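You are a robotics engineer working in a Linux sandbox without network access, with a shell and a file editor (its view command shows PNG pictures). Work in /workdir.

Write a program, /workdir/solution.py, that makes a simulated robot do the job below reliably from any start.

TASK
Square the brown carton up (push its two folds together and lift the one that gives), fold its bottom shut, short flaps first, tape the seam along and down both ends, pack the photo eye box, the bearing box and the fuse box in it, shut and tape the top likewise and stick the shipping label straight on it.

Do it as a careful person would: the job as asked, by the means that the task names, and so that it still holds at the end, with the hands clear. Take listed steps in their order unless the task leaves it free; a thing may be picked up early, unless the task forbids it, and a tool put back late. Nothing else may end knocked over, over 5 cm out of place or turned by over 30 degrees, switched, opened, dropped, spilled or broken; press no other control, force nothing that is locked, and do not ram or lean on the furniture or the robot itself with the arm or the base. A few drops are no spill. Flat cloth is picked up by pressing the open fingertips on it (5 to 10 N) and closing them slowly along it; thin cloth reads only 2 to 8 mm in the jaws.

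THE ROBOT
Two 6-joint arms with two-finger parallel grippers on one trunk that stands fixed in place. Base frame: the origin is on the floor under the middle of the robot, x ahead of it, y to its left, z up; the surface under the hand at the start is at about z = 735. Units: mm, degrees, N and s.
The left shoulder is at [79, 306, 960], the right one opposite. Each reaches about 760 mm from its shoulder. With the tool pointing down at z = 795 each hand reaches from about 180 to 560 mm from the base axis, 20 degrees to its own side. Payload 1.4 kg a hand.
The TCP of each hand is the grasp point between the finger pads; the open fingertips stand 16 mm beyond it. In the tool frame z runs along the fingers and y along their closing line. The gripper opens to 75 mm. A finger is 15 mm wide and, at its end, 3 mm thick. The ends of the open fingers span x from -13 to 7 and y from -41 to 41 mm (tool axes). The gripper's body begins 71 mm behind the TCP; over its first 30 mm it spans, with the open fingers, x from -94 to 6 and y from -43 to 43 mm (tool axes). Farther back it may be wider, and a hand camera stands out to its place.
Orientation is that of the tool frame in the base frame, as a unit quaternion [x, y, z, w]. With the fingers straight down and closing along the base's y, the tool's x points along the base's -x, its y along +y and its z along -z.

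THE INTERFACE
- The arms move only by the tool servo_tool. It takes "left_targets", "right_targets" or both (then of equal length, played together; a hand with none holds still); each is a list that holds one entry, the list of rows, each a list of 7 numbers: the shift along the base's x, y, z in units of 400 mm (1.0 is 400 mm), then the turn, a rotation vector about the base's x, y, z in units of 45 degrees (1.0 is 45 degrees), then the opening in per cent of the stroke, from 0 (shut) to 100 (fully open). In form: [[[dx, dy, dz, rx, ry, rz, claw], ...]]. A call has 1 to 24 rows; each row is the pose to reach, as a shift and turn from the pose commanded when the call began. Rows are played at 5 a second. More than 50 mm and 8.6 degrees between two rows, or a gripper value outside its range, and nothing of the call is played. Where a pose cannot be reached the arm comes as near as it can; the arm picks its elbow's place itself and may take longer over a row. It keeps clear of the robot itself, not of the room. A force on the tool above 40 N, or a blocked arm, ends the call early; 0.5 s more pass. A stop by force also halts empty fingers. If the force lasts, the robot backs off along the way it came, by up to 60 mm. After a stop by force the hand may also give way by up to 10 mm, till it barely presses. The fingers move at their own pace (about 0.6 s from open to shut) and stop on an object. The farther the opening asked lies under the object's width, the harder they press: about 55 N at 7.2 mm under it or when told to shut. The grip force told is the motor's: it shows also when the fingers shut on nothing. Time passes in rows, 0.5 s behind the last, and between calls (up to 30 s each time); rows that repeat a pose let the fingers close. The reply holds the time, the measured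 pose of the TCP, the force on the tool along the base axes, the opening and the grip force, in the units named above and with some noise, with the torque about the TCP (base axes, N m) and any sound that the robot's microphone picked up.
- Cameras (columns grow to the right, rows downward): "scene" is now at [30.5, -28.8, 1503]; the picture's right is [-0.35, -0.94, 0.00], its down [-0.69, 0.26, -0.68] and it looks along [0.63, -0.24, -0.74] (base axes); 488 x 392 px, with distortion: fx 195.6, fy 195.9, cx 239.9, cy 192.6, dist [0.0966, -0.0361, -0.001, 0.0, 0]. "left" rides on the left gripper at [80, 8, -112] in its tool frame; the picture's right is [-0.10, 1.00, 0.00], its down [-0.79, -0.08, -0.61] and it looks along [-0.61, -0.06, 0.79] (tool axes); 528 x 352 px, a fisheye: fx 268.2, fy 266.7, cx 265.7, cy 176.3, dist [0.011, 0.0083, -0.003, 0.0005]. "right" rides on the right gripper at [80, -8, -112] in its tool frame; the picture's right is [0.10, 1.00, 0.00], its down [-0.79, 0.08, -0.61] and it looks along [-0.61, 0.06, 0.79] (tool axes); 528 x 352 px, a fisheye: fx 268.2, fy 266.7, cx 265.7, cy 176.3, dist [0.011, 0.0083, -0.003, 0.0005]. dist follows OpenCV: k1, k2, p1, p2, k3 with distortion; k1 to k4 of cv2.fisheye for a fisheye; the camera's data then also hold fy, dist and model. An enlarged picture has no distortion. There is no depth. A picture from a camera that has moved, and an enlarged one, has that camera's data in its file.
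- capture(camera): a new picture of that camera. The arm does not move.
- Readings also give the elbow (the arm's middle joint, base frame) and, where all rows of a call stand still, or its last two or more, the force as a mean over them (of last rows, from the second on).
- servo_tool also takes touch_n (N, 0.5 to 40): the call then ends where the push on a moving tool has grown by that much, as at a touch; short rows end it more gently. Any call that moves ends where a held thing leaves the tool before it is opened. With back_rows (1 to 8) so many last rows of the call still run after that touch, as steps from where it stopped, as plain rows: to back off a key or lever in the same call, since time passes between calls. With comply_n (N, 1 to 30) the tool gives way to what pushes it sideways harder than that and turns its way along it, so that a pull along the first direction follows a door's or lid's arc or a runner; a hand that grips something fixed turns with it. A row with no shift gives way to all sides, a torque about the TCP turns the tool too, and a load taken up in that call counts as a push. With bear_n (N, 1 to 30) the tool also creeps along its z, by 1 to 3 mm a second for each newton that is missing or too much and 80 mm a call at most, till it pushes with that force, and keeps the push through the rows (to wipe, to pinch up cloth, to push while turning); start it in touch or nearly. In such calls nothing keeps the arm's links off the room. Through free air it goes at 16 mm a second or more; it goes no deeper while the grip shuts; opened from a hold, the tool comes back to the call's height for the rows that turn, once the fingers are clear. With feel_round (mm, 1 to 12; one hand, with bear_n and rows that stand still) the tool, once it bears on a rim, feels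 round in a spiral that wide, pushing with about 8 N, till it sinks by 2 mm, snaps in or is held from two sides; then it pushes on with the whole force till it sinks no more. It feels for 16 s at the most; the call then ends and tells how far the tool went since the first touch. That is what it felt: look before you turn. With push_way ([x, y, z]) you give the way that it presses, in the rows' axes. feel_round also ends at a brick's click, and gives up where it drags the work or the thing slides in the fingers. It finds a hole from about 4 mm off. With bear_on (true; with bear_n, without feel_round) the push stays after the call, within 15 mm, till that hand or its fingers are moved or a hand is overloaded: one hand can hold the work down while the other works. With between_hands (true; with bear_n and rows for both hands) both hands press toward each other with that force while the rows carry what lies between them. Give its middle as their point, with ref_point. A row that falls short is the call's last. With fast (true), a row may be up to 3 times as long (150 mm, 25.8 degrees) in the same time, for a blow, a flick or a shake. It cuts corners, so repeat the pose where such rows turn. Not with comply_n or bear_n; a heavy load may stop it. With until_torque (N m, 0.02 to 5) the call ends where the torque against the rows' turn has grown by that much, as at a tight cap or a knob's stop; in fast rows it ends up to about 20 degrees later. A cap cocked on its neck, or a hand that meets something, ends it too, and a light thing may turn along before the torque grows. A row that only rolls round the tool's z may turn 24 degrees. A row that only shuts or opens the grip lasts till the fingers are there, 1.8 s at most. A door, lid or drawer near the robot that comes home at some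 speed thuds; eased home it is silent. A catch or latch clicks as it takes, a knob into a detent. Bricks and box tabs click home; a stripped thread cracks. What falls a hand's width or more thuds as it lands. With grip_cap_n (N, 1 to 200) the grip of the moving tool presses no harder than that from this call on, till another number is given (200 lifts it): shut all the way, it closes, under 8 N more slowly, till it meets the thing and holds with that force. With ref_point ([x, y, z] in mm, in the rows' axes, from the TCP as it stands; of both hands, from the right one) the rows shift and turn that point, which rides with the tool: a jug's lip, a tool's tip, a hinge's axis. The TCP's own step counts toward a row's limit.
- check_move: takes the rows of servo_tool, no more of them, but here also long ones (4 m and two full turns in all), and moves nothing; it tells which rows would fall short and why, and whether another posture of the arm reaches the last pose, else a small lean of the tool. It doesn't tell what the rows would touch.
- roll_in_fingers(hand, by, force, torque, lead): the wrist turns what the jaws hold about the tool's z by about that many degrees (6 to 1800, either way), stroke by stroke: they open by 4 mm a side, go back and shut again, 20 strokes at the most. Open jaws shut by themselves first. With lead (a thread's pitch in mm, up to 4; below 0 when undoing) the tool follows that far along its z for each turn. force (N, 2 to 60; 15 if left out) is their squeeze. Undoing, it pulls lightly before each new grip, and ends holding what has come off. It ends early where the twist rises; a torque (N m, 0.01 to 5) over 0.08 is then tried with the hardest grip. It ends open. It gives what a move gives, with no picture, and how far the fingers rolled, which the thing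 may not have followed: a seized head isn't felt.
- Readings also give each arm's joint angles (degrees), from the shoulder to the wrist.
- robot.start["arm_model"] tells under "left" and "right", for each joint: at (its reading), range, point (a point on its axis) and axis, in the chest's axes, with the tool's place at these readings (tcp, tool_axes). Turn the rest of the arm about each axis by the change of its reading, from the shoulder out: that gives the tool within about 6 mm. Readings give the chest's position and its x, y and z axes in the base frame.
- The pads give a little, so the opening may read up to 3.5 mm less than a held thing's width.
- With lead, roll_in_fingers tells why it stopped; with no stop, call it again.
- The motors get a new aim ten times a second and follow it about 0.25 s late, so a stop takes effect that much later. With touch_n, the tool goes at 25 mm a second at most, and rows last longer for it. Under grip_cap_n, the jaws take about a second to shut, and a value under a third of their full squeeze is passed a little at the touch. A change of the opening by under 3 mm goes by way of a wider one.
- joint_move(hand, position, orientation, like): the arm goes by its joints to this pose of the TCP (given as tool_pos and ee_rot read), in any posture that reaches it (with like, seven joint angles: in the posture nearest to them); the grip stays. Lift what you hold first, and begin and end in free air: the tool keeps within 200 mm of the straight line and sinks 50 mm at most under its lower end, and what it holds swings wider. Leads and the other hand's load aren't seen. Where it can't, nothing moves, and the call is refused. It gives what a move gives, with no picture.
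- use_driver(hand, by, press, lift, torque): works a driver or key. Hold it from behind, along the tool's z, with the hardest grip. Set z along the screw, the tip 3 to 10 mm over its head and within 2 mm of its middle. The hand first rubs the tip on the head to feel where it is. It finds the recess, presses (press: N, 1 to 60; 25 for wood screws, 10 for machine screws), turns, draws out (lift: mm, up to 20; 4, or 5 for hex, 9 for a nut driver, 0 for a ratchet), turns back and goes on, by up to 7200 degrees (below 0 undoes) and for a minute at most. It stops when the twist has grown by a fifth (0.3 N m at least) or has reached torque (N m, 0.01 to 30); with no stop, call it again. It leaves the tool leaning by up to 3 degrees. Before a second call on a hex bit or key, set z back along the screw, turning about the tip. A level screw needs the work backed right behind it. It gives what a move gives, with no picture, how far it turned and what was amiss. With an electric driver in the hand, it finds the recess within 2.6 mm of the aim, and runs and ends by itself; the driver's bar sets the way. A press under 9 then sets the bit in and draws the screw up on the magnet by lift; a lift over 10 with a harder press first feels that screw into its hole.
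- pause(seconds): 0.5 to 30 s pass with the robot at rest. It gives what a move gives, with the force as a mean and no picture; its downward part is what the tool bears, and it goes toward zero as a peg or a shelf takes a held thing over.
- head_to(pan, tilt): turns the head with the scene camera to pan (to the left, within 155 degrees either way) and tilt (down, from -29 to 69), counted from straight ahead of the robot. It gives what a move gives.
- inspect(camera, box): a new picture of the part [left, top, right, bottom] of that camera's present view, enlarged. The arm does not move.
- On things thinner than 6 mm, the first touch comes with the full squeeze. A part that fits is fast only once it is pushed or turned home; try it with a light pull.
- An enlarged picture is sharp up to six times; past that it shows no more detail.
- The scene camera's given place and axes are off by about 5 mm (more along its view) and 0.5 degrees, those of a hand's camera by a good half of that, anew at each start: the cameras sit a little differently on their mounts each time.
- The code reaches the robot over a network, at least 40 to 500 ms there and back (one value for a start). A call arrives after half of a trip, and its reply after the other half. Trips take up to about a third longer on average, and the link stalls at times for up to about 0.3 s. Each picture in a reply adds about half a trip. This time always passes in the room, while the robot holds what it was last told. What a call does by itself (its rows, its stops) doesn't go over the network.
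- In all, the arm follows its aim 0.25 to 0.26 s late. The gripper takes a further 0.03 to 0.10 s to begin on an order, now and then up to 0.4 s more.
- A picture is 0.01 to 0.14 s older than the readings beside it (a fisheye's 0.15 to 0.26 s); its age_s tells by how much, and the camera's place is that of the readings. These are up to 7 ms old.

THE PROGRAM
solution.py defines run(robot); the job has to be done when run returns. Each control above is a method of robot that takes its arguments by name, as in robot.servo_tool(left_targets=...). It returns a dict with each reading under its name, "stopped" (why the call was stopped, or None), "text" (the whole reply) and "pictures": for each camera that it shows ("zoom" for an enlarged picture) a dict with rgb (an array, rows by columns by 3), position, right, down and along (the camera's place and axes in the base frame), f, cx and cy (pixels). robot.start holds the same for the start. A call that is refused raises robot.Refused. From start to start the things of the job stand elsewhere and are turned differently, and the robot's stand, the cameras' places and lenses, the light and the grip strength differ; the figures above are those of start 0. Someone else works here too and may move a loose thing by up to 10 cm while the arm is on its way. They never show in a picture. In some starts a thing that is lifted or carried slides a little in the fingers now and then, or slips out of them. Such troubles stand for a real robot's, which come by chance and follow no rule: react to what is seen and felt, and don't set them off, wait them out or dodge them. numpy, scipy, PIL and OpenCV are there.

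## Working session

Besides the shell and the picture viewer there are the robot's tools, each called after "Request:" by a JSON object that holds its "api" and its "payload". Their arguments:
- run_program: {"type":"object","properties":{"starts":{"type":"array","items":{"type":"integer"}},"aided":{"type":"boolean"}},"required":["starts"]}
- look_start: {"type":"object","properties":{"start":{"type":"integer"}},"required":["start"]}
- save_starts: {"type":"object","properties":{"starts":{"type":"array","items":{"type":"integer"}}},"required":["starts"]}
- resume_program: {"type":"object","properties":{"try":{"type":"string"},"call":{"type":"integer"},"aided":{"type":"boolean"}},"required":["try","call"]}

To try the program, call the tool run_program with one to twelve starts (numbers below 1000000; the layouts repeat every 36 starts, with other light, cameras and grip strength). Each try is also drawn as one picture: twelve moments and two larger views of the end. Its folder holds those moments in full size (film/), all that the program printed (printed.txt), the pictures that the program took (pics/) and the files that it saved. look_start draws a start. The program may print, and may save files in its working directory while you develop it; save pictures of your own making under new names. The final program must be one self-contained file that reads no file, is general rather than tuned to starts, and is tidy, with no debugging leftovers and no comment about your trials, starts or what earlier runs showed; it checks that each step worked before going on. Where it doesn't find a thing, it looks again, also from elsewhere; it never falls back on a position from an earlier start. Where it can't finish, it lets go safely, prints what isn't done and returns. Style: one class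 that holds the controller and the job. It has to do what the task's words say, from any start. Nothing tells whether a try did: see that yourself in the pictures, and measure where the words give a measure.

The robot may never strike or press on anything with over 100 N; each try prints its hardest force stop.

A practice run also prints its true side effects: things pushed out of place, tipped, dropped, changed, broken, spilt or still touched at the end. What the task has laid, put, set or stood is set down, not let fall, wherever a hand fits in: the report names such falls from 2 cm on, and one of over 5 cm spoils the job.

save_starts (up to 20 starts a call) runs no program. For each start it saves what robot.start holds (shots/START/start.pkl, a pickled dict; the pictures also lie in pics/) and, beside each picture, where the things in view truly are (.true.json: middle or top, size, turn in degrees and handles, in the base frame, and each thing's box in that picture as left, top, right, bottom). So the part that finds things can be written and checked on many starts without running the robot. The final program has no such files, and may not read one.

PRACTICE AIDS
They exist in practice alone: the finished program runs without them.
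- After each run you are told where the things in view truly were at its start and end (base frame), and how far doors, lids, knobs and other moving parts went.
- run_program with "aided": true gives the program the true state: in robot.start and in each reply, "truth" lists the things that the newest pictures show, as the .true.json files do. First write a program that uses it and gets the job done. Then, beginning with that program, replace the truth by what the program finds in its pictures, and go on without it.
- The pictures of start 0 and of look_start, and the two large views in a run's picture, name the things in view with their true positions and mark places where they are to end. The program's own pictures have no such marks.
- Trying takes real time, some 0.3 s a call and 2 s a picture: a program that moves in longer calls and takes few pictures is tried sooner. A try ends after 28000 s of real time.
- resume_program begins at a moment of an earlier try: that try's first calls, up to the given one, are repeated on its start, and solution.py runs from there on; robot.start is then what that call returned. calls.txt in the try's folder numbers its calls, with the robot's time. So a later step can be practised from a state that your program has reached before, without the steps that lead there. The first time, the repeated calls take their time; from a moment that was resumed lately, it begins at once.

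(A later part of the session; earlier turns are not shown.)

```bash
cd /workdir && cat src/f_look.py
```

```text
    # ------------------------------------------------------------ looking

    def scene_view(self, picture):
        view = view_of(picture)
        return dict(view, pose=view['pose'] @ self.scene_error)

    def camera(self, hand):
        """The pose of a hand's camera on that hand."""
        return self.mounts[hand] @ nudge(self.errors[hand][9:])

    def hand_view(self, hand):
        """A picture of a hand's camera; the arm must have been at rest."""
        picture = self.robot.capture(camera=hand)['pictures'][hand]
        return dict(view_of(picture), pose=self.tip(hand) @ self.camera(hand))

    def turn_head(self, pan):
        self.reading = self.robot.head_to(pan=pan, tilt=56.)
        self.scene = self.scene_view(self.robot.capture(camera='scene')['pictures']['scene'])

    def zoom(self, point, size):
        """An enlarged picture, size mm wide, round a point."""
        whole = np.array(self.scene['light'].shape[::-1])
        half = size / 2 * self.scene['f'] / length(point - origin(self.scene['pose'])) * whole / whole[0]
        middle = np.clip(project(self.scene, np.array(point, float)), half, whole - half)
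        box = np.r_[middle - half, middle + half].astype(int).tolist()
        return self.scene_view(self.robot.inspect(camera='scene', box=box)['pictures']['zoom'])

    def overviews(self):
        """Views of the whole table, set after set: from the head, from the head turned, and from the hands."""
        for pan in (-15., -35., 10.):
            self.turn_head(pan)
            yield [self.scene, self.zoom((480, 130, TABLE), 800), self.zoom((520, -400, TABLE), 900)]
        self.stand_back(LOOKING)
        self.reading = self.robot.pause(seconds=1.)
        views = [self.hand_view(hand) for hand in SIDE]
        self.stand_back(PARKED)
        yield views

    def close_up(self, name, place, view=None):
        """Refines a thing's place in this or an enlarged picture. Gives the picture, or None if it is not there."""
        shape = self.shape_of(name)
        middle = carry(on_table(*place), bounds(shape)).mean(0)
        view = view or self.zoom(middle, CLOSE_UP.get(name, 320))
        if name == 'leaflet':
            self.places[name] = np.array(place)
            return view
        if name == 'carton':
            opposite = (*(2 * middle[:2] - place[:2]), place[2] + 180)
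            place = min((settle(view, shape, guess)[0] for guess in (place, opposite)), key=lambda guess: slot_light(view, guess))
        place, share = settle(view, shape, place)
        if name in BOXES and name in self.homes:
            fallen = on_its_side(self.boxes[name])
            other_place, other_share = settle(view, box_shape(fallen), place)
            if other_share > max(share + .08, .45):
                self.boxes[name], place, share = fallen, other_place, other_share
        if share > .45:
            self.places[name] = np.array([*place[:2], wrap(place[2])])
            return view

    def find(self, names):
        """Searches the table for these things, and gives a close picture of each."""
        self.stand_back(PARKED)
        found = {}
        for views in self.overviews():
            if not self.places:
                self.near, self.left = table_edges(self.scene)
            for name in set(names) - set(found):
                xs = 560 if name == 'leaflet' else 150, 1000
                scans = [scan(view, MARKS[name], xs, (-850, self.left), YAWS.get(name, range(0, 180, 6))) for view in views]
                (score, place), view = max(zip(scans, views), key=lambda pair: pair[0][0])
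                view = score > .4 and (self.close_up(name, place) or view.get('model') == 'fisheye' and self.close_up(name, place, view))
                if view:
                    found[name] = view
            if len(found) == len(names):
                return found
        raise RuntimeError('not found: ' + ', '.join(set(names) - set(found)))

    def hidden(self, name):
        """Whether the carton hides a thing from the head."""
        ray = np.linspace((*self.places[name][:2], TABLE), origin(self.scene['pose']), 60)
        return name != 'carton' and gap(ray, self.blocks(['carton'])[0]).min() < 25

    def refind(self, name):
        """Looks at a thing where it was, and searches for it if it has gone."""
        if name not in self.places or not (self.close_up(name, self.places[name]) or self.hidden(name)):
            self.find([name])

    def survey(self):
        """Finds everything, and from the things' known sizes how the head camera sits on its mount."""
        views = self.find(list(MARKS))
        del views['leaflet']

        def model(values):
            return [(dict(view, pose=view['pose'] @ nudge(values[:6])), placed(on_table(*place), self.shape_of(name)))
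                    for (name, view), place in zip(views.items(), values[6:].reshape(-1, 3))]
        start = np.concatenate([np.zeros(6), *(self.places[name] for name in views)])
        values = fit(model, start, [5, 7, 9, .5, .5, .5] + [30, 30, 10] * len(views), (8, 8, 4, 2, 2))[0]
        self.scene_error = self.scene_error @ nudge(values[:6])
        self.places.update(zip(views, values[6:].reshape(-1, 3)))

    def view_points(self, hand, count=8):
        """Postures, as unlike as can be, in which a hand's camera sees much of what is on the table."""
        random, tries = np.random.default_rng(1), 3000
        carton = carry(on_table(*self.places['carton']), bounds(self.shape)).mean(0)
        others = np.mean([(*self.places[name][:2], TABLE) for name in (*BOXES, 'label')], 0)
        poses = (aim(random.uniform(-70, 70, tries) - 30 * SIDE[hand], random.uniform(-5, 45, tries))
                 @ turn(X, random.uniform(-35, 35, tries)) @ turn(Z, random.uniform(-50, 50, tries)))
        camera = (carton + (others - carton) * (.55 if hand == 'left' else .05) + random.normal(0, 20, (tries, 3))
                  - direct(poses, (-.35, 0, .94)) * random.uniform(280, 400, (tries, 1)))
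        poses[:, :3, 3] = camera - direct(poses, origin(self.mounts[hand]))
        joints, frames, room = self.posture(hand, poses)
        middles, radii = self.arm_balls(frames, np.zeros(tries), np.vstack([FINGER_BALLS, HAND_BALLS]))
        margin = np.min([(gap(middles, corners) - radii).min(-1) for corners in self.blocks(self.places)], 0)
        margin = np.minimum(margin, self.body_margin(frames, middles, radii))
        joints = joints[(room > 8) & (margin > 55) & (origin(poses)[:, 2] > TABLE + 120) & (poses[:, 2, 2] < -.55)][:150]
        chosen = joints[:1]
        while len(chosen) < count:
            chosen = np.vstack([chosen, joints[length((joints[:, None] - chosen) * (2, 1, 1, 1, 1, .7)).min(1).argmax()]])
        return chosen[np.argsort(chosen[:, 5])]

    def fit_arm(self, hand):
        """Fits the errors of an arm to where its camera was seen to be and where it touched the table."""
        joints, cameras, weights = map(np.array, zip(*self.sightings[hand]))
        usual = np.array([1, 1, 1, 5, 5, 3, 20, 20, 20, 2.5, 2.5, 4, .35, .35, .35])

        def misses(errors):
            poses = inverse(cameras) @ true_pose(hand, joints, errors) @ self.mounts[hand] @ nudge(errors[9:])
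            heights = [(true_pose(hand, touch, errors)[2, 3] - TABLE - 1.2) / .3 for touch in self.touches[hand]]
            return np.concatenate([*(weight @ six_of(pose) for weight, pose in zip(weights, poses)), heights, errors / usual])
        self.errors[hand] = least_squares(misses, self.errors[hand], loss='soft_l1', f_scale=2).x

    def calibrate(self):
        """The arms are not where they read: each camera is located from the things in several postures."""
        before = dict(self.places)
        shape = [piece for name in set(MARKS) - {'leaflet'} for piece in placed(on_table(*self.places[name]), self.shape_of(name))]
        for hand in SIDE:
            self.sightings[hand] = []
            for joints in self.view_points(hand):
                self.travel({hand: np.r_[joints, 0]})
                self.reading = self.robot.pause(seconds=.5)
                pose, share, information = locate(self.hand_view(hand), shape)
                if share > .4:
                    doubt = 4 * inverse(information + 1e-6 * np.eye(6)) + np.diag(np.repeat((.7, .15), 3) ** 2)
                    self.sightings[hand].append((self.bent_joints(hand), pose, np.linalg.cholesky(inverse(doubt)).T))
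            self.stand_back(PARKED, [hand])
        for name in ('carton', 'tape gun', *BOXES):
            self.refind(name)
        if length(self.places['carton'] - before['carton']) > 4 or min(map(len, self.sightings.values())) < 5:
            raise RuntimeError('the hands could not be located')
        for hand in SIDE:
            self.fit_arm(hand)

    def carton_looks(self):
        """Pictures of the carton, each with places to look for it: where it was, then all round, then from the side."""
        place = self.places['carton']
        middle = carry(on_table(*place), bounds(self.shape)).mean(0)
        self.stand_back()
        yield self.zoom(middle, 620), place[None]
        self.stand_back(PARKED)
        for pan in (-15., -30.):
            self.turn_head(pan)
            yield self.zoom(middle, 900), place + block(range(-120, 121, 40), range(-120, 121, 40), (-40, -20, 0, 20, 40))

    @staticmethod
    def match(view, shape, guesses, angle):
        """The place and angle near these with which shape(values) suits a picture best, and the share of its outline met."""
        values = max(([*guess, angle] for guess in guesses), key=lambda values: agreement(view, shape(values)))
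        values = climb(lambda values: agreement(view, shape(values)), values, (10, 10, 6, 8))[0]
        return fit(lambda values: [(view, shape(values))], values, [10] * 4, (16, 8, 4, 2, 2))[:2]

    def measure(self, *shapes):
        """Measures the carton, which may be askew, and tells which of these shapes it has; without any, it has kept its own."""
        shapes = shapes or [self.shape]
        for view, guesses in self.carton_looks():
            matches = [self.match(view, lambda values: placed(on_table(*values[:3]) @ shear(values[3]), shape), guesses, 0)
                       for shape in shapes]
            scores = np.array([agreement(view, placed(on_table(*values[:3]) @ shear(values[3]), shape))
                               for (values, _), shape in zip(matches, shapes)])
            best = int(np.argmax(scores / abs(scores).max() + [.15 * share for _, share in matches]))
            if matches[best][1] > .35:
                self.places['carton'], self.shape, self.sight = matches[best][0][:3], shapes[best], view
                return best
        raise RuntimeError('the carton is not as it should be')

    def measure_corner(self):
        """Measures the lying carton and the angle between its walls."""
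        def shape(values):
            return placed(on_table(*values[:3]), lying_shape(values[3]))
        for view, guesses in self.carton_looks():
            values, share = max((self.match(view, shape, guesses, corner) for corner in (8, 45, 90)), key=lambda pair: pair[1])
            if share > .35:
                self.places['carton'], self.corner = values[:3], max(values[3], FLAT)
                self.shape = lying_shape(self.corner)
                return
        raise RuntimeError('the carton is not as it should be')

    def long_leans(self):
        """By how much the long flaps of the open carton lean in, in the last picture of it."""
        def model(values):
            shape = standing(self.middle, values[4:6], values[6:])
            return [(self.sight, placed(on_table(*values[:3]) @ shear(values[3]), shape))]
        return fit(model, np.r_[self.places['carton'], [0] * 5], [10] * 3 + [5] * 5)[0][6:]

    def confirm(self, hand, name):
        """Checks with the camera of the hand that has come for a thing that it still lies there. Gives the shift to make."""
        self.reading = self.robot.pause(seconds=.5)
        view, shape, known = self.hand_view(hand), self.shape_of(name), self.places[name]
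        seen, share, _ = fit(lambda values: [(view, placed(on_table(*values), shape))], known, (4, 4, 3), (8, 4, 2, 2))
        if share < .25 or length(seen - known) > 14 + 3 * self.doubt:
            del self.places[name]
            raise RuntimeError(f'the {name} is no longer where it was')
        return on_table(*(seen + known) / 2) @ inverse(on_table(*known))

    def gun_seat(self):
        """The hand's present pose on the gun, and whether that could be seen; if not, the gun has slid far.

        The stripes of roll and hub that show between the fingers are matched with those at the time of taking it.
        """
        def stripes(view, grips):
            rise = cv2.Sobel(np.log(view['light']), cv2.CV_32F, 0, 1) / 4
            values = sample(rise / (abs(rise) + .06), project(lens, carry(inverse(grips), points)))
            values = values - values.mean(-1, keepdims=True)
            return values / length(values)[..., None]
        self.reading = self.robot.pause(seconds=.5)
        lens, first = dict(self.seated, pose=self.camera('right')), self.returns['right'][2]
        across, down = (project(lens, carry(inverse(first), GUN_FACE)) - project(lens, np.array([-27., 0, -23]))).T
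        points = GUN_FACE[(abs(across - 2) < 15) & (down < 50)]
        grips = slid(first, *block(range(-4, 14), range(-4, 13), [0]).T[:2])
        scores = stripes(self.hand_view('right'), grips) @ stripes(self.seated, first)
        seen = scores.max() > .5
        grip = grips[scores.argmax()] if seen else slid(first, 16, 8)
        self.loads['right'] = gun_load(grip)
        return grip, seen

    def on_top(self):
        return on_table(*self.places['carton']) @ shift(z=self.middle + HALF_HEIGHTS[0] + BOARD)

    def tape_cover(self):
        """The share of the seam that looks more deeply coloured than the card beside it, in the last picture of the carton."""
        points = carry(self.on_top(), block(range(-100, 101, 5), (-52, -7, 7, 52), [0]))
        depth = sample(self.sight['chroma'].real, project(self.sight, points)).reshape(-1, 4)
        return np.mean(depth[:, 1:3].min(1) - depth[:, ::3].min(1) > .2)

    def label_on_top(self):
        """The label's place on the carton in the last picture of that, or None."""
        def shape(values):
            return placed(self.on_top() @ shift(*values[:2], -FEEDER_HEIGHT) @ turn(Z, values[2]), LABEL)
        guesses = block(range(-40, 41, 10), range(-45, 46, 10), (-15, 0, 15))
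        pale = np.clip(1 - self.sight['chroma'].real / .35, 0, 1)
        scores = [cv2.mean(pale, paint(self.sight, shape(values)))[0] for values in guesses]
        view = dict(self.sight, tints={'white': pale})
        place = fit(lambda values: [(view, shape(values))], guesses[np.argmax(scores)], (10, 10, 10), (12, 8, 4, 2, 2))[0]
        return place if max(scores) > .6 else None

    def seen_inside(self, name):
        """Looks into the carton for a box, with the hand that gets over it best."""
        above = [(cost, [way(shift(z=230) @ aim(*style))]) for cost, style in styles(dict.fromkeys(range(0, 360, 30), 0), {0: 0, 20: 1})]
        hand = min(SIDE, key=lambda hand: self.effort([(hand, above)], self.places['carton']))
        self.approach({hand: self.plan(hand, above)})
        self.reading = self.robot.pause(seconds=.5)
        view = self.hand_view(hand)
        self.stand_back()
        points = carry(on_table(*self.places['carton']), block(range(-105, 106, 5), range(-70, 71, 5), [35]))
        return (sample(tint(view, BOXES[name].colour), project(view, points)) > .5).sum() * 25 > 300
```

```bash
cd /workdir && sed -n 1,270p src/g_job.py
```

```text
    # ------------------------------------------------------------ handling

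    def retry(self, work, *arguments, tries=3):
        """Does a piece of work; if it fails, the hands let go and it begins again."""
        before = self.doubt
        try:
            for left in range(tries, 0, -1):
                try:
                    return work(*arguments)
                except (RuntimeError, self.robot.Refused):
                    self.doubt = 3.
                    self.let_go()
                    if left == 1:
                        raise
        finally:
            self.doubt = before

    def let_go(self):
        """Puts back what the hands hold, and takes them clear. A hand that can't move yet is tried again after the other."""
        carton, low = self.blocks(['carton']), [*SIDE]
        for hand in low * 2:
            if self.opening(hand) < 1.5:
                self.loads[hand] = EMPTY
            tip = self.tip(hand)
            over = [corners[7, 2] + 45 - tip[2, 3] for corners in carton if gap(origin(tip), corners) < 10]
            width = 0 if self.loads[hand].weight else min(75, self.opening(hand) + 12)
            if hand in low:
                with suppress(RuntimeError, self.robot.Refused):
                    self.follow({hand: way(shift(z=np.array([0, max(60 * (tip[2, 3] < 1000), *over, 0)])) @ tip, width)})
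                    low.remove(hand)
        for hand in sorted(SIDE, key=lambda hand: self.loads[hand].weight):
            with suppress(RuntimeError, self.robot.Refused):
                if self.loads[hand].weight:
                    self.put_back(hand)
                self.stand_back(hands=[hand])
        self.cap = FIRM

    def grasp(self, hand, name, phases, grip):
        """Picks up a box or the gun. Its home is kept till it is set down."""
        box = self.boxes.get(name)
        width = box.wide if box else HANDLE
        self.approach({hand: phases})
        offset = self.confirm(hand, name)
        _, down, shut, lift = (moved(offset, whole) for whole in phases)
        self.follow({hand: down})
        offset = self.trim(hand, part(down, [-1]), 1, 4) if 5 < length(self.miss(hand, down)) < 14 else shift()
        if length(self.miss(hand, down)) > 9:
            raise RuntimeError(f'the hand did not get round the {name}')
        self.cap = GENTLE if box else FIRM
        self.follow({hand: moved(offset, shut)}, hold=5)
        if not -6 < self.opening(hand) - width < 12:
            if box and abs(self.opening(hand) - box.high) < 4:
                self.boxes[name] = on_its_side(box)
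            raise RuntimeError(f'the {name} is not in the fingers')
        place = self.places.pop(name)
        homeward = on_table(*self.homes.setdefault(name, place)) @ inverse(on_table(*place))
        back = homeward @ np.concatenate([lift.poses[::-1], shut.poses]) @ inverse(grip)
        if not box:
            grip = grip @ nudge(six_of(inverse(shut.poses[-1]) @ self.tip(hand)) * (1, 0, 1, 0, 1, 0))
            self.seated = self.hand_view(hand)
        self.loads[hand] = box_load(box, grip) if box else gun_load(grip)
        self.returns[hand] = name, back, grip, down.widths[0]
        self.follow({hand: lift})
        if self.opening(hand) < width - 6:
            raise RuntimeError(f'the {name} slipped')

    def put_back(self, hand):
        """Sets down what the hand holds at that thing's home."""
        name, back, grip, width = self.returns[hand]
        if name not in BOXES:
            self.approach({hand: [way(back[0] @ grip)]})
            grip = self.gun_seat()[0]
        self.set_down(hand, name, leaving(back @ grip, width), self.homes[name])

    def set_down(self, hand, name, phases, place=None):
        """Sets down what the hand holds; place is where that then lies on the table. A box that catches is tried to each side."""
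        width, meant = self.opening(hand), phases
        self.approach({hand: [part(phases[0], slice(-2))]})
        offset = self.trim(hand, part(phases[0], [-3]), X + Y, 3)
        for aside in (0, 8, -8):
            phases = [moved(shift(*aside * meant[0].poses[-1, :2, 0]) @ offset, whole) for whole in meant]
            self.follow({hand: part(phases[0], slice(-3 if aside else -2, None))}, 10, 2)
            miss = origin(self.tip(hand)) - origin(meant[0].poses[-1])
            if miss[2] < 11 or name not in BOXES:
                break
        if self.opening(hand) < width / 2:
            raise RuntimeError(f'the {name} slipped')
        if miss[2] > 42 or length(miss[:2]) > 30:
            raise RuntimeError(f'the {name} does not go down')
        self.loads[hand] = EMPTY
        del self.homes[name]
        if place is not None:
            self.places[name] = place
        self.phase({hand: phases}, 1, hold=3)
        self.phase({hand: phases}, 2, 22, 0)
        self.cap = FIRM

    def clutter(self, name, frames):
        """The cost of a thing's lying at these frames, for what is near it and the table's edges."""
        balls, radius = floor_balls(bounds(self.shape_of(name)) * (1, 1.5 if name in BOXES else 1, 1))
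        edge = np.minimum(frames[..., 0, 3] - self.near, self.left - frames[..., 1, 3]).min(-1) - 45
        return self.hindrance(carry(frames, balls), radius, np.inf) + dread(edge, 8)

    def shift_box(self, name, drawback):
        """Carries a box to the spot on the table with the least drawback; if no hand gets round it, it is only pushed free."""
        self.stand_back()
        for other in {name} | set(BOXES) & set(self.places):
            self.refind(other)
        box, options = self.boxes[name], []
        grips = box_grips(box)
        with self.reaching_for(name) as start:
            picks = [self.effort([(hand, picking(box, grip))], start) for hand, grip in grips]
            for k in np.argsort(picks)[:4]:
                hand, grip = grips[k]

                def cost(spots):
                    return (self.effort([(hand, putting(box, grip))], spots) + self.clutter(name, on_table(*spots.T)[:, None])
                            + drawback(spots) + length(spots[:, :2] - HANDY) / 100)
                if picks[k] < 12:
                    spot, total = search(cost, (self.near + 110, 100, start[2]), (90, 130, 120), 120)
                    options.append((total + picks[k], k, spot, self.plan(hand, picking(box, grip), start),
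                                    self.plan(hand, putting(box, grip), spot)))
        if not options:
            return self.push_box(name)
        _, k, spot, pick, put = options[self.choose([option[0] for option in options])]
        hand, grip = grips[k]
        self.grasp(hand, name, pick, grip)
        self.set_down(hand, name, put, spot)

    def push_box(self, name):
        """Pushes a box to where a hand gets round it."""
        box, options = self.boxes[name], []
        with self.reaching_for(name) as start:
            for direction in range(0, 360, 90):
                spots = start + np.outer(range(30, 151, 20), (cos(start[2] + direction), sin(start[2] + direction), 0))
                picks = [self.effort([(hand, picking(box, grip))], spots) for hand, grip in box_grips(box)]
                gains = (np.min(picks, 0).clip(0, 30) + length(spots - start) / 40 + length(spots[:, :2] - HANDY) / 40
                         + self.clutter(name, between(start, spots, (.4, .7, 1))))
                for hand in SIDE:
                    costs = gains + self.effort([(hand, pushing(box, direction))], start, spots)
                    options.append((costs.min(), hand, direction, spots[costs.argmin()]))
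            _, hand, direction, spot = options[self.choose([option[0] for option in options])]
            phases = self.plan(hand, pushing(box, direction), start, spot)
        self.approach({hand: [urged(phases[0], 1)]}, 12)
        self.places[name] = spot

    def facing(self, yaw):
        """The carton's place, with that one of its two like directions that is nearer to yaw."""
        x, y, now = self.places['carton']
        self.places['carton'] = np.array([x, y, yaw + wrap(now - yaw, 180)])
        return self.places['carton']

    def slide(self, goal):
        """Slides the folded carton toward a place, with a fingertip of each hand on it."""
        start, hull = self.places['carton'], bounds(self.shape)
        points = block(np.linspace(hull[0, 0] + 28, hull[7, 0] - 28, 5), np.linspace(hull[0, 1] + 28, hull[7, 1] - 28, 4), [0])
        actions, choices = [sliding(x, y) for x, y, _ in points], []
        apart = length(points[:, None] - points)
        lopsided = length((points[:, None] + points)[..., :2] / 2 - hull.mean(0)[:2])
        for share in np.array((1, .6, .3)) * min(1, 40 / (abs(goal[2] - start[2]) + .1)):
            stop = start + share * (goal - start)
            left, right = (np.array([self.rate(hand, action, start, stop).min() for action in actions]) for hand in SIDE)
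            leftward = (lambda ys: ys[:, None] - ys)(carry(between(start, stop, [.5])[0], points)[:, 1])
            costs = left[:, None] + right + dread(apart - 60, 40) + dread(leftward - 110, 20) + lopsided / 12 + 12 * (1 - share)
            choices.append((costs.min(), share, stop, np.unravel_index(costs.argmin(), costs.shape)))
        _, _, stop, chosen = min(choices)
        self.approach({hand: [urged(*self.plan(hand, actions[k], start, stop), 2.3)] for hand, k in zip(SIDE, chosen)}, 14)
        self.places['carton'] = stop

    def drag(self, hand, name, phases, width, goal):
        """Pinches a part of a thing that is so wide, and takes the thing along to goal."""
        plans = {hand: phases}
        self.approach(plans)
        self.cap = GENTLE
        self.phase(plans, 1, hold=5)
        if self.opening(hand) < 1 or abs(self.opening(hand) - width) > 6:
            raise RuntimeError(f'the {name} is not in the fingers')
        self.follow({hand: urged(phases[2], 1.5)}, 12, 2)
        self.places[name] = goal
        self.phase(plans, 3, hold=3)
        self.cap = FIRM
        self.phase(plans, 4, 25, 0)

    def haul(self, goal, by_flap):
        """Takes the standing carton toward a place: between both hands, or by a long flap if that is allowed and easier."""
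        start, action = self.places['carton'], dragging(self.middle)
        stops = np.vstack([goal, *(start + share * (goal - start) + block((0, -30), (0, -45, 45), [0]) for share in (.75, .5, .3))])
        motions = [shoving(int(-start[2] // 90) + k, self.middle) for k in (0, 1)]
        costs = [self.effort(self.both(tipping, *motion), start, stops) + dread(48 - abs(stops[:, 2] - start[2]), 4) for motion in motions]
        costs += [self.effort([(hand, action)], start, stops) + 4 for hand in SIDE if by_flap]
        costs += self.crowding(bounds(self.shape), start, stops) + 16 * labour(goal - stops) / labour(goal - start)
        means, k = divmod(self.choose(costs.ravel()), len(stops))
        if means < len(motions):
            self.squeeze(motions[means], stops[k], self.shape, friction=1)
        else:
            hand = [*SIDE][means - len(motions)]
            self.drag(hand, 'carton', self.plan(hand, action, start, stops[k]), BOARD, stops[k])

    def tow_gun(self, drawback):
        """Draws the tape gun to the spot with the least drawback, and looks where it has got to."""
        action = towing()
        with self.reaching_for('tape gun') as start:
            def cost(spots):
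                return (self.effort([('right', action)], start, spots) + drawback(spots)
                        + self.clutter('tape gun', between(start, spots, (.5, 1))))
            spot = search(cost, start, (60, 60, 14))[0]
            phases = self.plan('right', action, start, spot)
        self.approach({'right': [part(phases[0], [0])]})
        self.confirm('right', 'tape gun')
        self.gun_home = start if self.gun_home is None else self.gun_home
        self.drag('right', 'tape gun', phases, HANDLE, spot)
        self.stand_back(PARKED, ['right'])
        self.refind('tape gun')

    def squeeze(self, motion, goal, shape, friction=0):
        """Both hands squeeze the carton, carry out a motion that leaves it at goal in this shape, and let go."""
        plans = {hand: self.plan(hand, action, self.places['carton'], goal) for hand, action in self.both(tipping, *motion)}
        self.approach(plans)
        self.phase(plans, 1, 8, 2)
        if self.span() < 2 * motion[1] - 25:
            raise RuntimeError('the carton is not between the hands')
        self.follow({hand: urged(phases[2], friction) for hand, phases in plans.items()}, 15)
        self.places['carton'], self.shape = goal, shape
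        self.phase(plans, 3, 12, 0)

    def passages(self, goals, boxes):
        """The first stops of the carton's two ways to these places, straight and by the near edge, and the ways' costs."""
        start, hull = self.places['carton'], bounds(self.shape)
        corners = np.where((goals[:, :1] > start[0]) == (1, 0, 0), start, goals)
        roundabout = self.crowding(hull, start, corners, boxes) + self.crowding(hull, corners, goals, boxes)
        return np.array([goals, corners]), np.array([self.crowding(hull, start, goals, boxes), roundabout])

    def bring(self, works, yaw, wishes=lambda places, boxes: 0, by_flap=True):
        """Moves the carton, and boxes that are in the way, till works cost little; it is to point about at yaw."""
        def cost(places, boxes=3):
            return (self.effort(works, places, boxes=boxes) + wishes(places, boxes) + self.passages(places, boxes)[1].min(0)
                    + dread(50 - abs(places[:, 2] - yaw), 3))
        seeds = block(range(320, 501, 45), range(-240, 61, 60), (yaw - 13, yaw + 5))
        goal = np.array([*self.places['carton'][:2], yaw])
        for content in range(2, 12):
            start = self.places['carton']
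            goal, least = search(cost, np.vstack([goal, start, seeds]), np.array((40, 45, 13)), 60, 5)
            if cost(start[None])[0] < least + content:
                goal = start
            total, blame = cost(goal[None], np.inf)[0], {}
            for name in set(BOXES) & set(self.places):
                place = self.places.pop(name)
                blame[name], self.places[name] = total - cost(goal[None], np.inf)[0], place
            stops, costs = self.passages(goal[None], 3)
            stop = stops[costs.argmin(), 0]
            if max([0, *blame.values()]) > 4 + content:
                with suppress(RuntimeError, self.robot.Refused):
                    self.retry(self.shift_box, max(blame, key=blame.get), self.intrusion(works, stop, goal), tries=2)
            elif goal is start:
                return
            elif self.corner < 10:
                self.slide(stop)
            else:
                self.haul(stop, by_flap)
            self.measure()

    def intrusion(self, works, stop, goal):
        """The drawback of a box at any spots, for the carton's way by stop to goal and for the hands at their works there."""
        floor, radius = floor_balls(bounds(self.shape))
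        frames = between([self.places['carton'], stop], [stop, goal], (.5, .75, 1))
        balls = [(middle, radius) for middle in carry(frames, floor).reshape(-1, 3)]
        for hand, action, *load in works:
            whole = chain(action[self.rate(hand, action, goal, None, *load, boxes=0).argmin()][1])
            for middles in hand_balls(on_table(*goal) @ whole.poses, whole.widths, np.vstack([FINGER_BALLS, HAND_BALLS])):
                balls += zip(middles, np.r_[FINGER_BALLS[:, 3], HAND_BALLS[:, 3]])
```

```bash
cd /workdir && sed -n 271,520p src/g_job.py
```

```text
        low = np.array([(*middle[:2], radius) for middle, radius in balls if middle[2] - radius < TABLE + 60])
        return lambda spots: dread((length(spots[:, None, :2] - low[:, :2]) - low[:, 2]).min(1) - 55, 20)

    def tip_over(self, motion, earlier, later, next_works):
        """Gives the carton a quarter turn, from one shape into another and to where the next works cost little."""
        if self.measure(earlier, later):
            return
        start, works, hull = self.places['carton'], self.both(tipping, *motion), bounds(earlier + later)
        goal = search(lambda places: self.effort(works, start, places) + self.effort(next_works, places, boxes=3)
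                      + self.crowding(hull, start, places), start, (35, 45, 8))[0]
        self.squeeze(motion, goal, later)
        if self.measure(later, earlier):
            raise RuntimeError('the carton did not turn over')

    # ------------------------------------------------------------ the steps

    def both(self, action, *arguments):
        return [(hand, action(hand, *arguments)) for hand in SIDE]

    def span(self):
        return length(origin(self.tip('left')) - origin(self.tip('right')))

    def clear_table(self):
        """Takes the boxes to the left, where the standing carton will not shut them in."""
        for name in [*BOXES] * 2:
            if name not in self.places or self.places[name][1] < 0:
                self.shift_box(name, lambda spots: dread(spots[:, 1] - 20, 35))

    def square_up(self):
        """Opens the carton and holds it beyond square, for so long that it springs back to square."""
        for height in (8.5, 10, 7, 9.3, 7.8, 11, 8.5):
            self.measure_corner()
            if 88.5 < self.corner < 98:
                return
            if self.corner < 10:
                self.shape = lying_shape(FLAT)
                self.bring(self.both(squaring, 'right', FLAT) + self.both(tipping, *STAND_UP), -90,
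                           lambda places, boxes: self.hindrance(carry(on_table(*places.T), SWEEP)[:, None], 8, boxes))
            pusher = 'right' if self.corner < 90 else 'left'
            corner = min(self.corner, 180 - self.corner)
            plans = {hand: self.plan(hand, action) for hand, action in self.both(squaring, pusher, corner, height)}
            self.approach(plans)
            if corner > 10:
                self.follow({hand: chain(phases[2:5]) for hand, phases in plans.items()}, 20, 0)
            elif not self.break_open(plans):
                continue
            self.shape = lying_shape(80)
            self.phase(plans, 5, 12, 2)
            self.phase(plans, 6, 25, 0)
            self.phase({pusher: plans[pusher]}, 7, 10)
            self.reading = self.robot.pause(seconds=WALL_HOLD if pusher == 'right' else .5)
            self.phase({pusher: plans[pusher]}, 8, 18, 0)
        raise RuntimeError('the carton does not stay square')

    def break_open(self, plans):
        """Pushes the folds of the folded carton together and lifts one. If it does not give, the hands leave it."""
        self.phase(plans, 1, 4, 3)
        for hand in SIDE:
            if abs(self.tip(hand)[2, 3] - TABLE) < 6:
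                self.touches[hand].append(self.bent_joints(hand))
                self.fit_arm(hand)
        self.follow({'left': plans['left'][2], 'right': part(plans['right'][0], [-1])}, 6)
        rise = self.trim('right', plans['right'][2], Z, .9)
        self.follow({'left': part(plans['left'][3], [0]), 'right': moved(rise, part(plans['right'][3], [0]))}, 10, 2)
        flat = self.span()
        if flat > CARTON_LENGTH + CARTON_WIDTH - 12:
            self.follow({'left': plans['left'][3], 'right': moved(rise, plans['right'][3])}, 10, 2)
            self.phase(plans, 4, 6, 3)
            if 8 < flat - self.span() < 40:
                return True
            self.follow({hand: part(chain(phases[:5]), [14, 12, 10, 8, 6]) for hand, phases in plans.items()}, 15)
        self.follow({hand: part(chain(phases[:5]), [4, 3, 1, 0]) for hand, phases in plans.items()}, 15)
        return False

    def stand_up(self):
        self.tip_over(STAND_UP, lying_shape(self.corner), standing(UPSIDE_DOWN), self.both(creasing, UPSIDE_DOWN))

    def lay_on_end(self):
        self.facing(0)
        self.tip_over(LAY_ON_END, standing(UPSIDE_DOWN, SHUT, SHUT), ON_END, self.both(tipping, *SET_UPRIGHT))

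    def set_upright(self):
        self.tip_over(SET_UPRIGHT, ON_END, standing(UPRIGHT), [])
        self.middle = UPRIGHT

    def clear_long_flaps(self):
        """A long flap that leans in would catch the short ones; it is bent back."""
        for bend in (22, 28, 34):
            leans = self.long_leans()
            if leans.max() < (2 if self.doubt else 3.3):
                return
            action = dragging(self.middle, [leans.argmax()], bend)
            hand = min(SIDE, key=lambda hand: self.effort([(hand, action)], self.places['carton']))
            self.bring([(hand, action)], self.places['carton'][2])
            self.drag(hand, 'carton', self.plan(hand, action), BOARD, self.places['carton'])
            self.measure()

    def fold_short_flaps(self):
        """The hands take turns: one creases its flap while the other holds the carton."""
        self.facing(-90)
        states = [*itertools.product((0, SPRUNG, 90), repeat=2)] if self.doubt else [OPEN]
        rests = states[self.measure(*(standing(self.middle, state) for state in states))]
        if self.middle == UPRIGHT and rests == OPEN:
            self.clear_long_flaps()
        works = [(hand, creasing(hand, self.middle, rest)) for hand, rest in zip(SIDE, rests)]
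        self.bring(works, -90)
        plans = {hand: self.plan(hand, action) for hand, action in works}
        self.approach(plans)
        for hand, hold in ('left', plans['right'][1]), ('right', plans['left'][3]):
            self.phase({'right': plans['right']}, 1 if hand == 'left' else 2)
            self.follow({hand: plans[hand][3], OTHER[hand]: against(hold, plans[hand][3])}, 15)
            if length(self.miss(hand, plans[hand][3])) > 22:
                raise RuntimeError('a short flap does not fold')
        self.reading = self.robot.pause(seconds=FLAP_HOLD)
        self.phase(plans, 4, 20, 0)
        if self.measure(standing(self.middle, SHUT), standing(self.middle)):
            raise RuntimeError('the short flaps stay up')

    def choose_gun_grip(self):
        """The hand's pose on the gun, the phases of taking it, and their cost."""
        action = arming()
        with self.reaching_for('tape gun') as place:
            costs = self.rate('right', action, place)
        best = self.choose(costs)
        return gun_grip(*GUN_GRIPS[best][1][:2]), [moved(on_table(*place), whole) for whole in action[best][1]], costs.min()

    def fetch_gun(self):
        """Looks for the tape gun, and draws it nearer if the hand cannot take it well where it lies."""
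        self.stand_back(PARKED, ['right'])
        self.refind('tape gun')
        for content in (6, 12, 20):
            start = self.places['tape gun']
            if self.choose_gun_grip()[2] < content:
                return
            self.tow_gun(lambda spots: self.effort([('right', arming())], spots) * 2 + labour(spots - start) / 2)
        raise RuntimeError('the tape gun is out of reach')

    def return_gun(self):
        for _ in range(4):
            if self.gun_home is None:
                return
            self.stand_back(PARKED, ['right'])
            self.refind('tape gun')
            if labour(self.places['tape gun'] - self.gun_home) < .5:
                return
            self.tow_gun(lambda spots: 25 * labour(spots - self.gun_home))
        raise RuntimeError('the tape gun is not back in its place')

    def tape_shut(self):
        """Folds the long flaps, holds them with the left hand and tapes them with the right."""
        self.facing(0)
        states = [*itertools.product((0, SPRUNG), repeat=2), SHUT] if self.doubt else [OPEN]
        rests = states[self.measure(*(standing(self.middle, SHUT, state) for state in states))]
        self.fetch_gun()
        grip, low = self.choose_gun_grip()[0], 40 if self.doubt else 42
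        seam, side = holding(self.middle)
        folds = [(hand, folding(hand, self.middle, rest)) for hand, rest in zip(SIDE, rests)]
        works = folds + [('left', seam), ('left', side), ('right', taping(self.middle, grip, low), gun_load(grip))]
        works += self.both(tipping, *LAY_ON_END) * (self.middle == UPSIDE_DOWN)
        self.bring(works, 10, by_flap=not any(rests))
        seam, side = self.plan('left', seam), self.plan('left', side)
        if rests == SHUT:
            self.approach({'left': seam}, 15)
        else:
            self.fold_long_flaps({hand: self.plan(hand, action) for hand, action in folds}, seam[0])
        whole = self.roll_tape(self.start_tape(self.take_gun(low), seam[0]), seam, side)
        self.stand_back(hands=['left'])
        self.put_back('right')
        self.measure()
        if not whole or self.tape_cover() < .8:
            raise RuntimeError('the seam is not taped in one piece')

    def fold_long_flaps(self, plans, hold):
        """Both hands fold a flap; then the left one goes on to hold both down."""
        self.approach(plans)
        self.phase(plans, 1, 9, 2)
        if max(length(self.miss(hand, plans[hand][1]) * (1, 1, 1.7)) for hand in SIDE) > 28:
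            raise RuntimeError('the long flaps do not shut')
        self.shape = standing(self.middle, SHUT, SHUT)
        self.reading = self.robot.pause(seconds=8.)
        self.follow({'left': chain([plans['left'][2], hold])}, 15, 2)
        if abs(self.miss('left', hold)[2] - 3) > 8:
            raise RuntimeError('the long flaps do not lie flat')
        self.phase({'right': plans['right']}, 2, 22, 0)

    def take_gun(self, low):
        """Takes the gun behind the carton and gives the phases of taping; if it slides far in the fingers, it is taken anew."""
        for _ in range(3):
            grip, pick, _ = self.choose_gun_grip()
            self.grasp('right', 'tape gun', pick, grip)
            self.approach({'right': self.plan('right', taping(self.middle, grip, low), load=self.loads['right'])})
            grip, seen = self.gun_seat()
            action = taping(self.middle, grip, low)
            if seen and self.effort([('right', action, self.loads['right'])], self.places['carton']) < 40:
                return self.plan('right', action, load=self.loads['right'])
            self.put_back('right')
            self.stand_back(PARKED, ['right'])
            self.refind('tape gun')
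        raise RuntimeError('the tape gun slides in the fingers')

    def start_tape(self, tape, hold):
        """Rolls the tape up the far wall; where it is not heard to run, a little to the side. Gives the phases for that line."""
        across = direct(on_table(*self.places['carton']), Y)
        for aside, harder in (0, 1), (-17, 1.2), (0, 1.5), (17, 1.2):
            line = behind, far_wall, *_ = [moved(shift(*aside * across), whole) for whole in tape]
            offset = self.trim('right', part(behind, [-1]), 1, 6)
            if self.roll(moved(offset, far_wall._replace(forces=harder * far_wall.forces)), hold)[-1:] == ['rip']:
                return line
            if length(self.miss('right', far_wall)) > 25:
                self.roll(part(behind, [-1, 0]), hold)
                raise RuntimeError('the roller does not meet the wall')
            self.roll(part(far_wall, [-1])._replace(forces=0 * Z[None]), hold)
        raise RuntimeError('the tape does not stick')

    def roll_tape(self, tape, seam, side):
        """Runs the gun on and cuts the tape; the left hand gives way once that holds the flaps. Tells if it ran in one piece."""
        behind, _, far_edge, first_part, second_part, near_edge, near_wall, cut, away = tape
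        heard = self.roll(far_edge, seam[0])
        if self.miss('right', far_edge) @ (X - Z) > 9:
            first_part = moved(self.trim('right', part(far_edge, [-1]), 1, 8), first_part)
        heard += self.roll(first_part, seam[0])
        if heard[-1:] != ['rip'] or length(self.miss('right', first_part)) > 28:
            self.roll(part(behind, [0]), seam[0])
            raise RuntimeError('the tape does not run')
        self.follow({'left': chain([seam[1], side[0]])}, 15)
        heard += self.roll(second_part, side[0])
        on_wall = self.roll(near_edge, side[0])
        whole = 'snap' not in heard + on_wall
        on_wall += self.roll(near_wall, side[0])
        whole = whole and 'rip' in on_wall and (self.doubt or 'snap' not in on_wall)
        for k in range(len(cut.poses)):
            if on_wall[-1:] != ['snap']:
                on_wall += self.roll(part(cut, [k]), side[0])
        self.follow({'right': away, 'left': side[1]}, 20)
        return whole

    def roll(self, tape, hold):
        """The gun follows a way while the left hand holds the carton against it. Gives the sounds of the tape."""
        if length(self.miss('left', hold)) > 32:
            raise RuntimeError('the left hand has slipped off the carton')
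        self.heard = ''
        self.follow({'right': tape, 'left': against(hold, tape)}, 11)
        return re.findall('rip|snap', self.heard)
```

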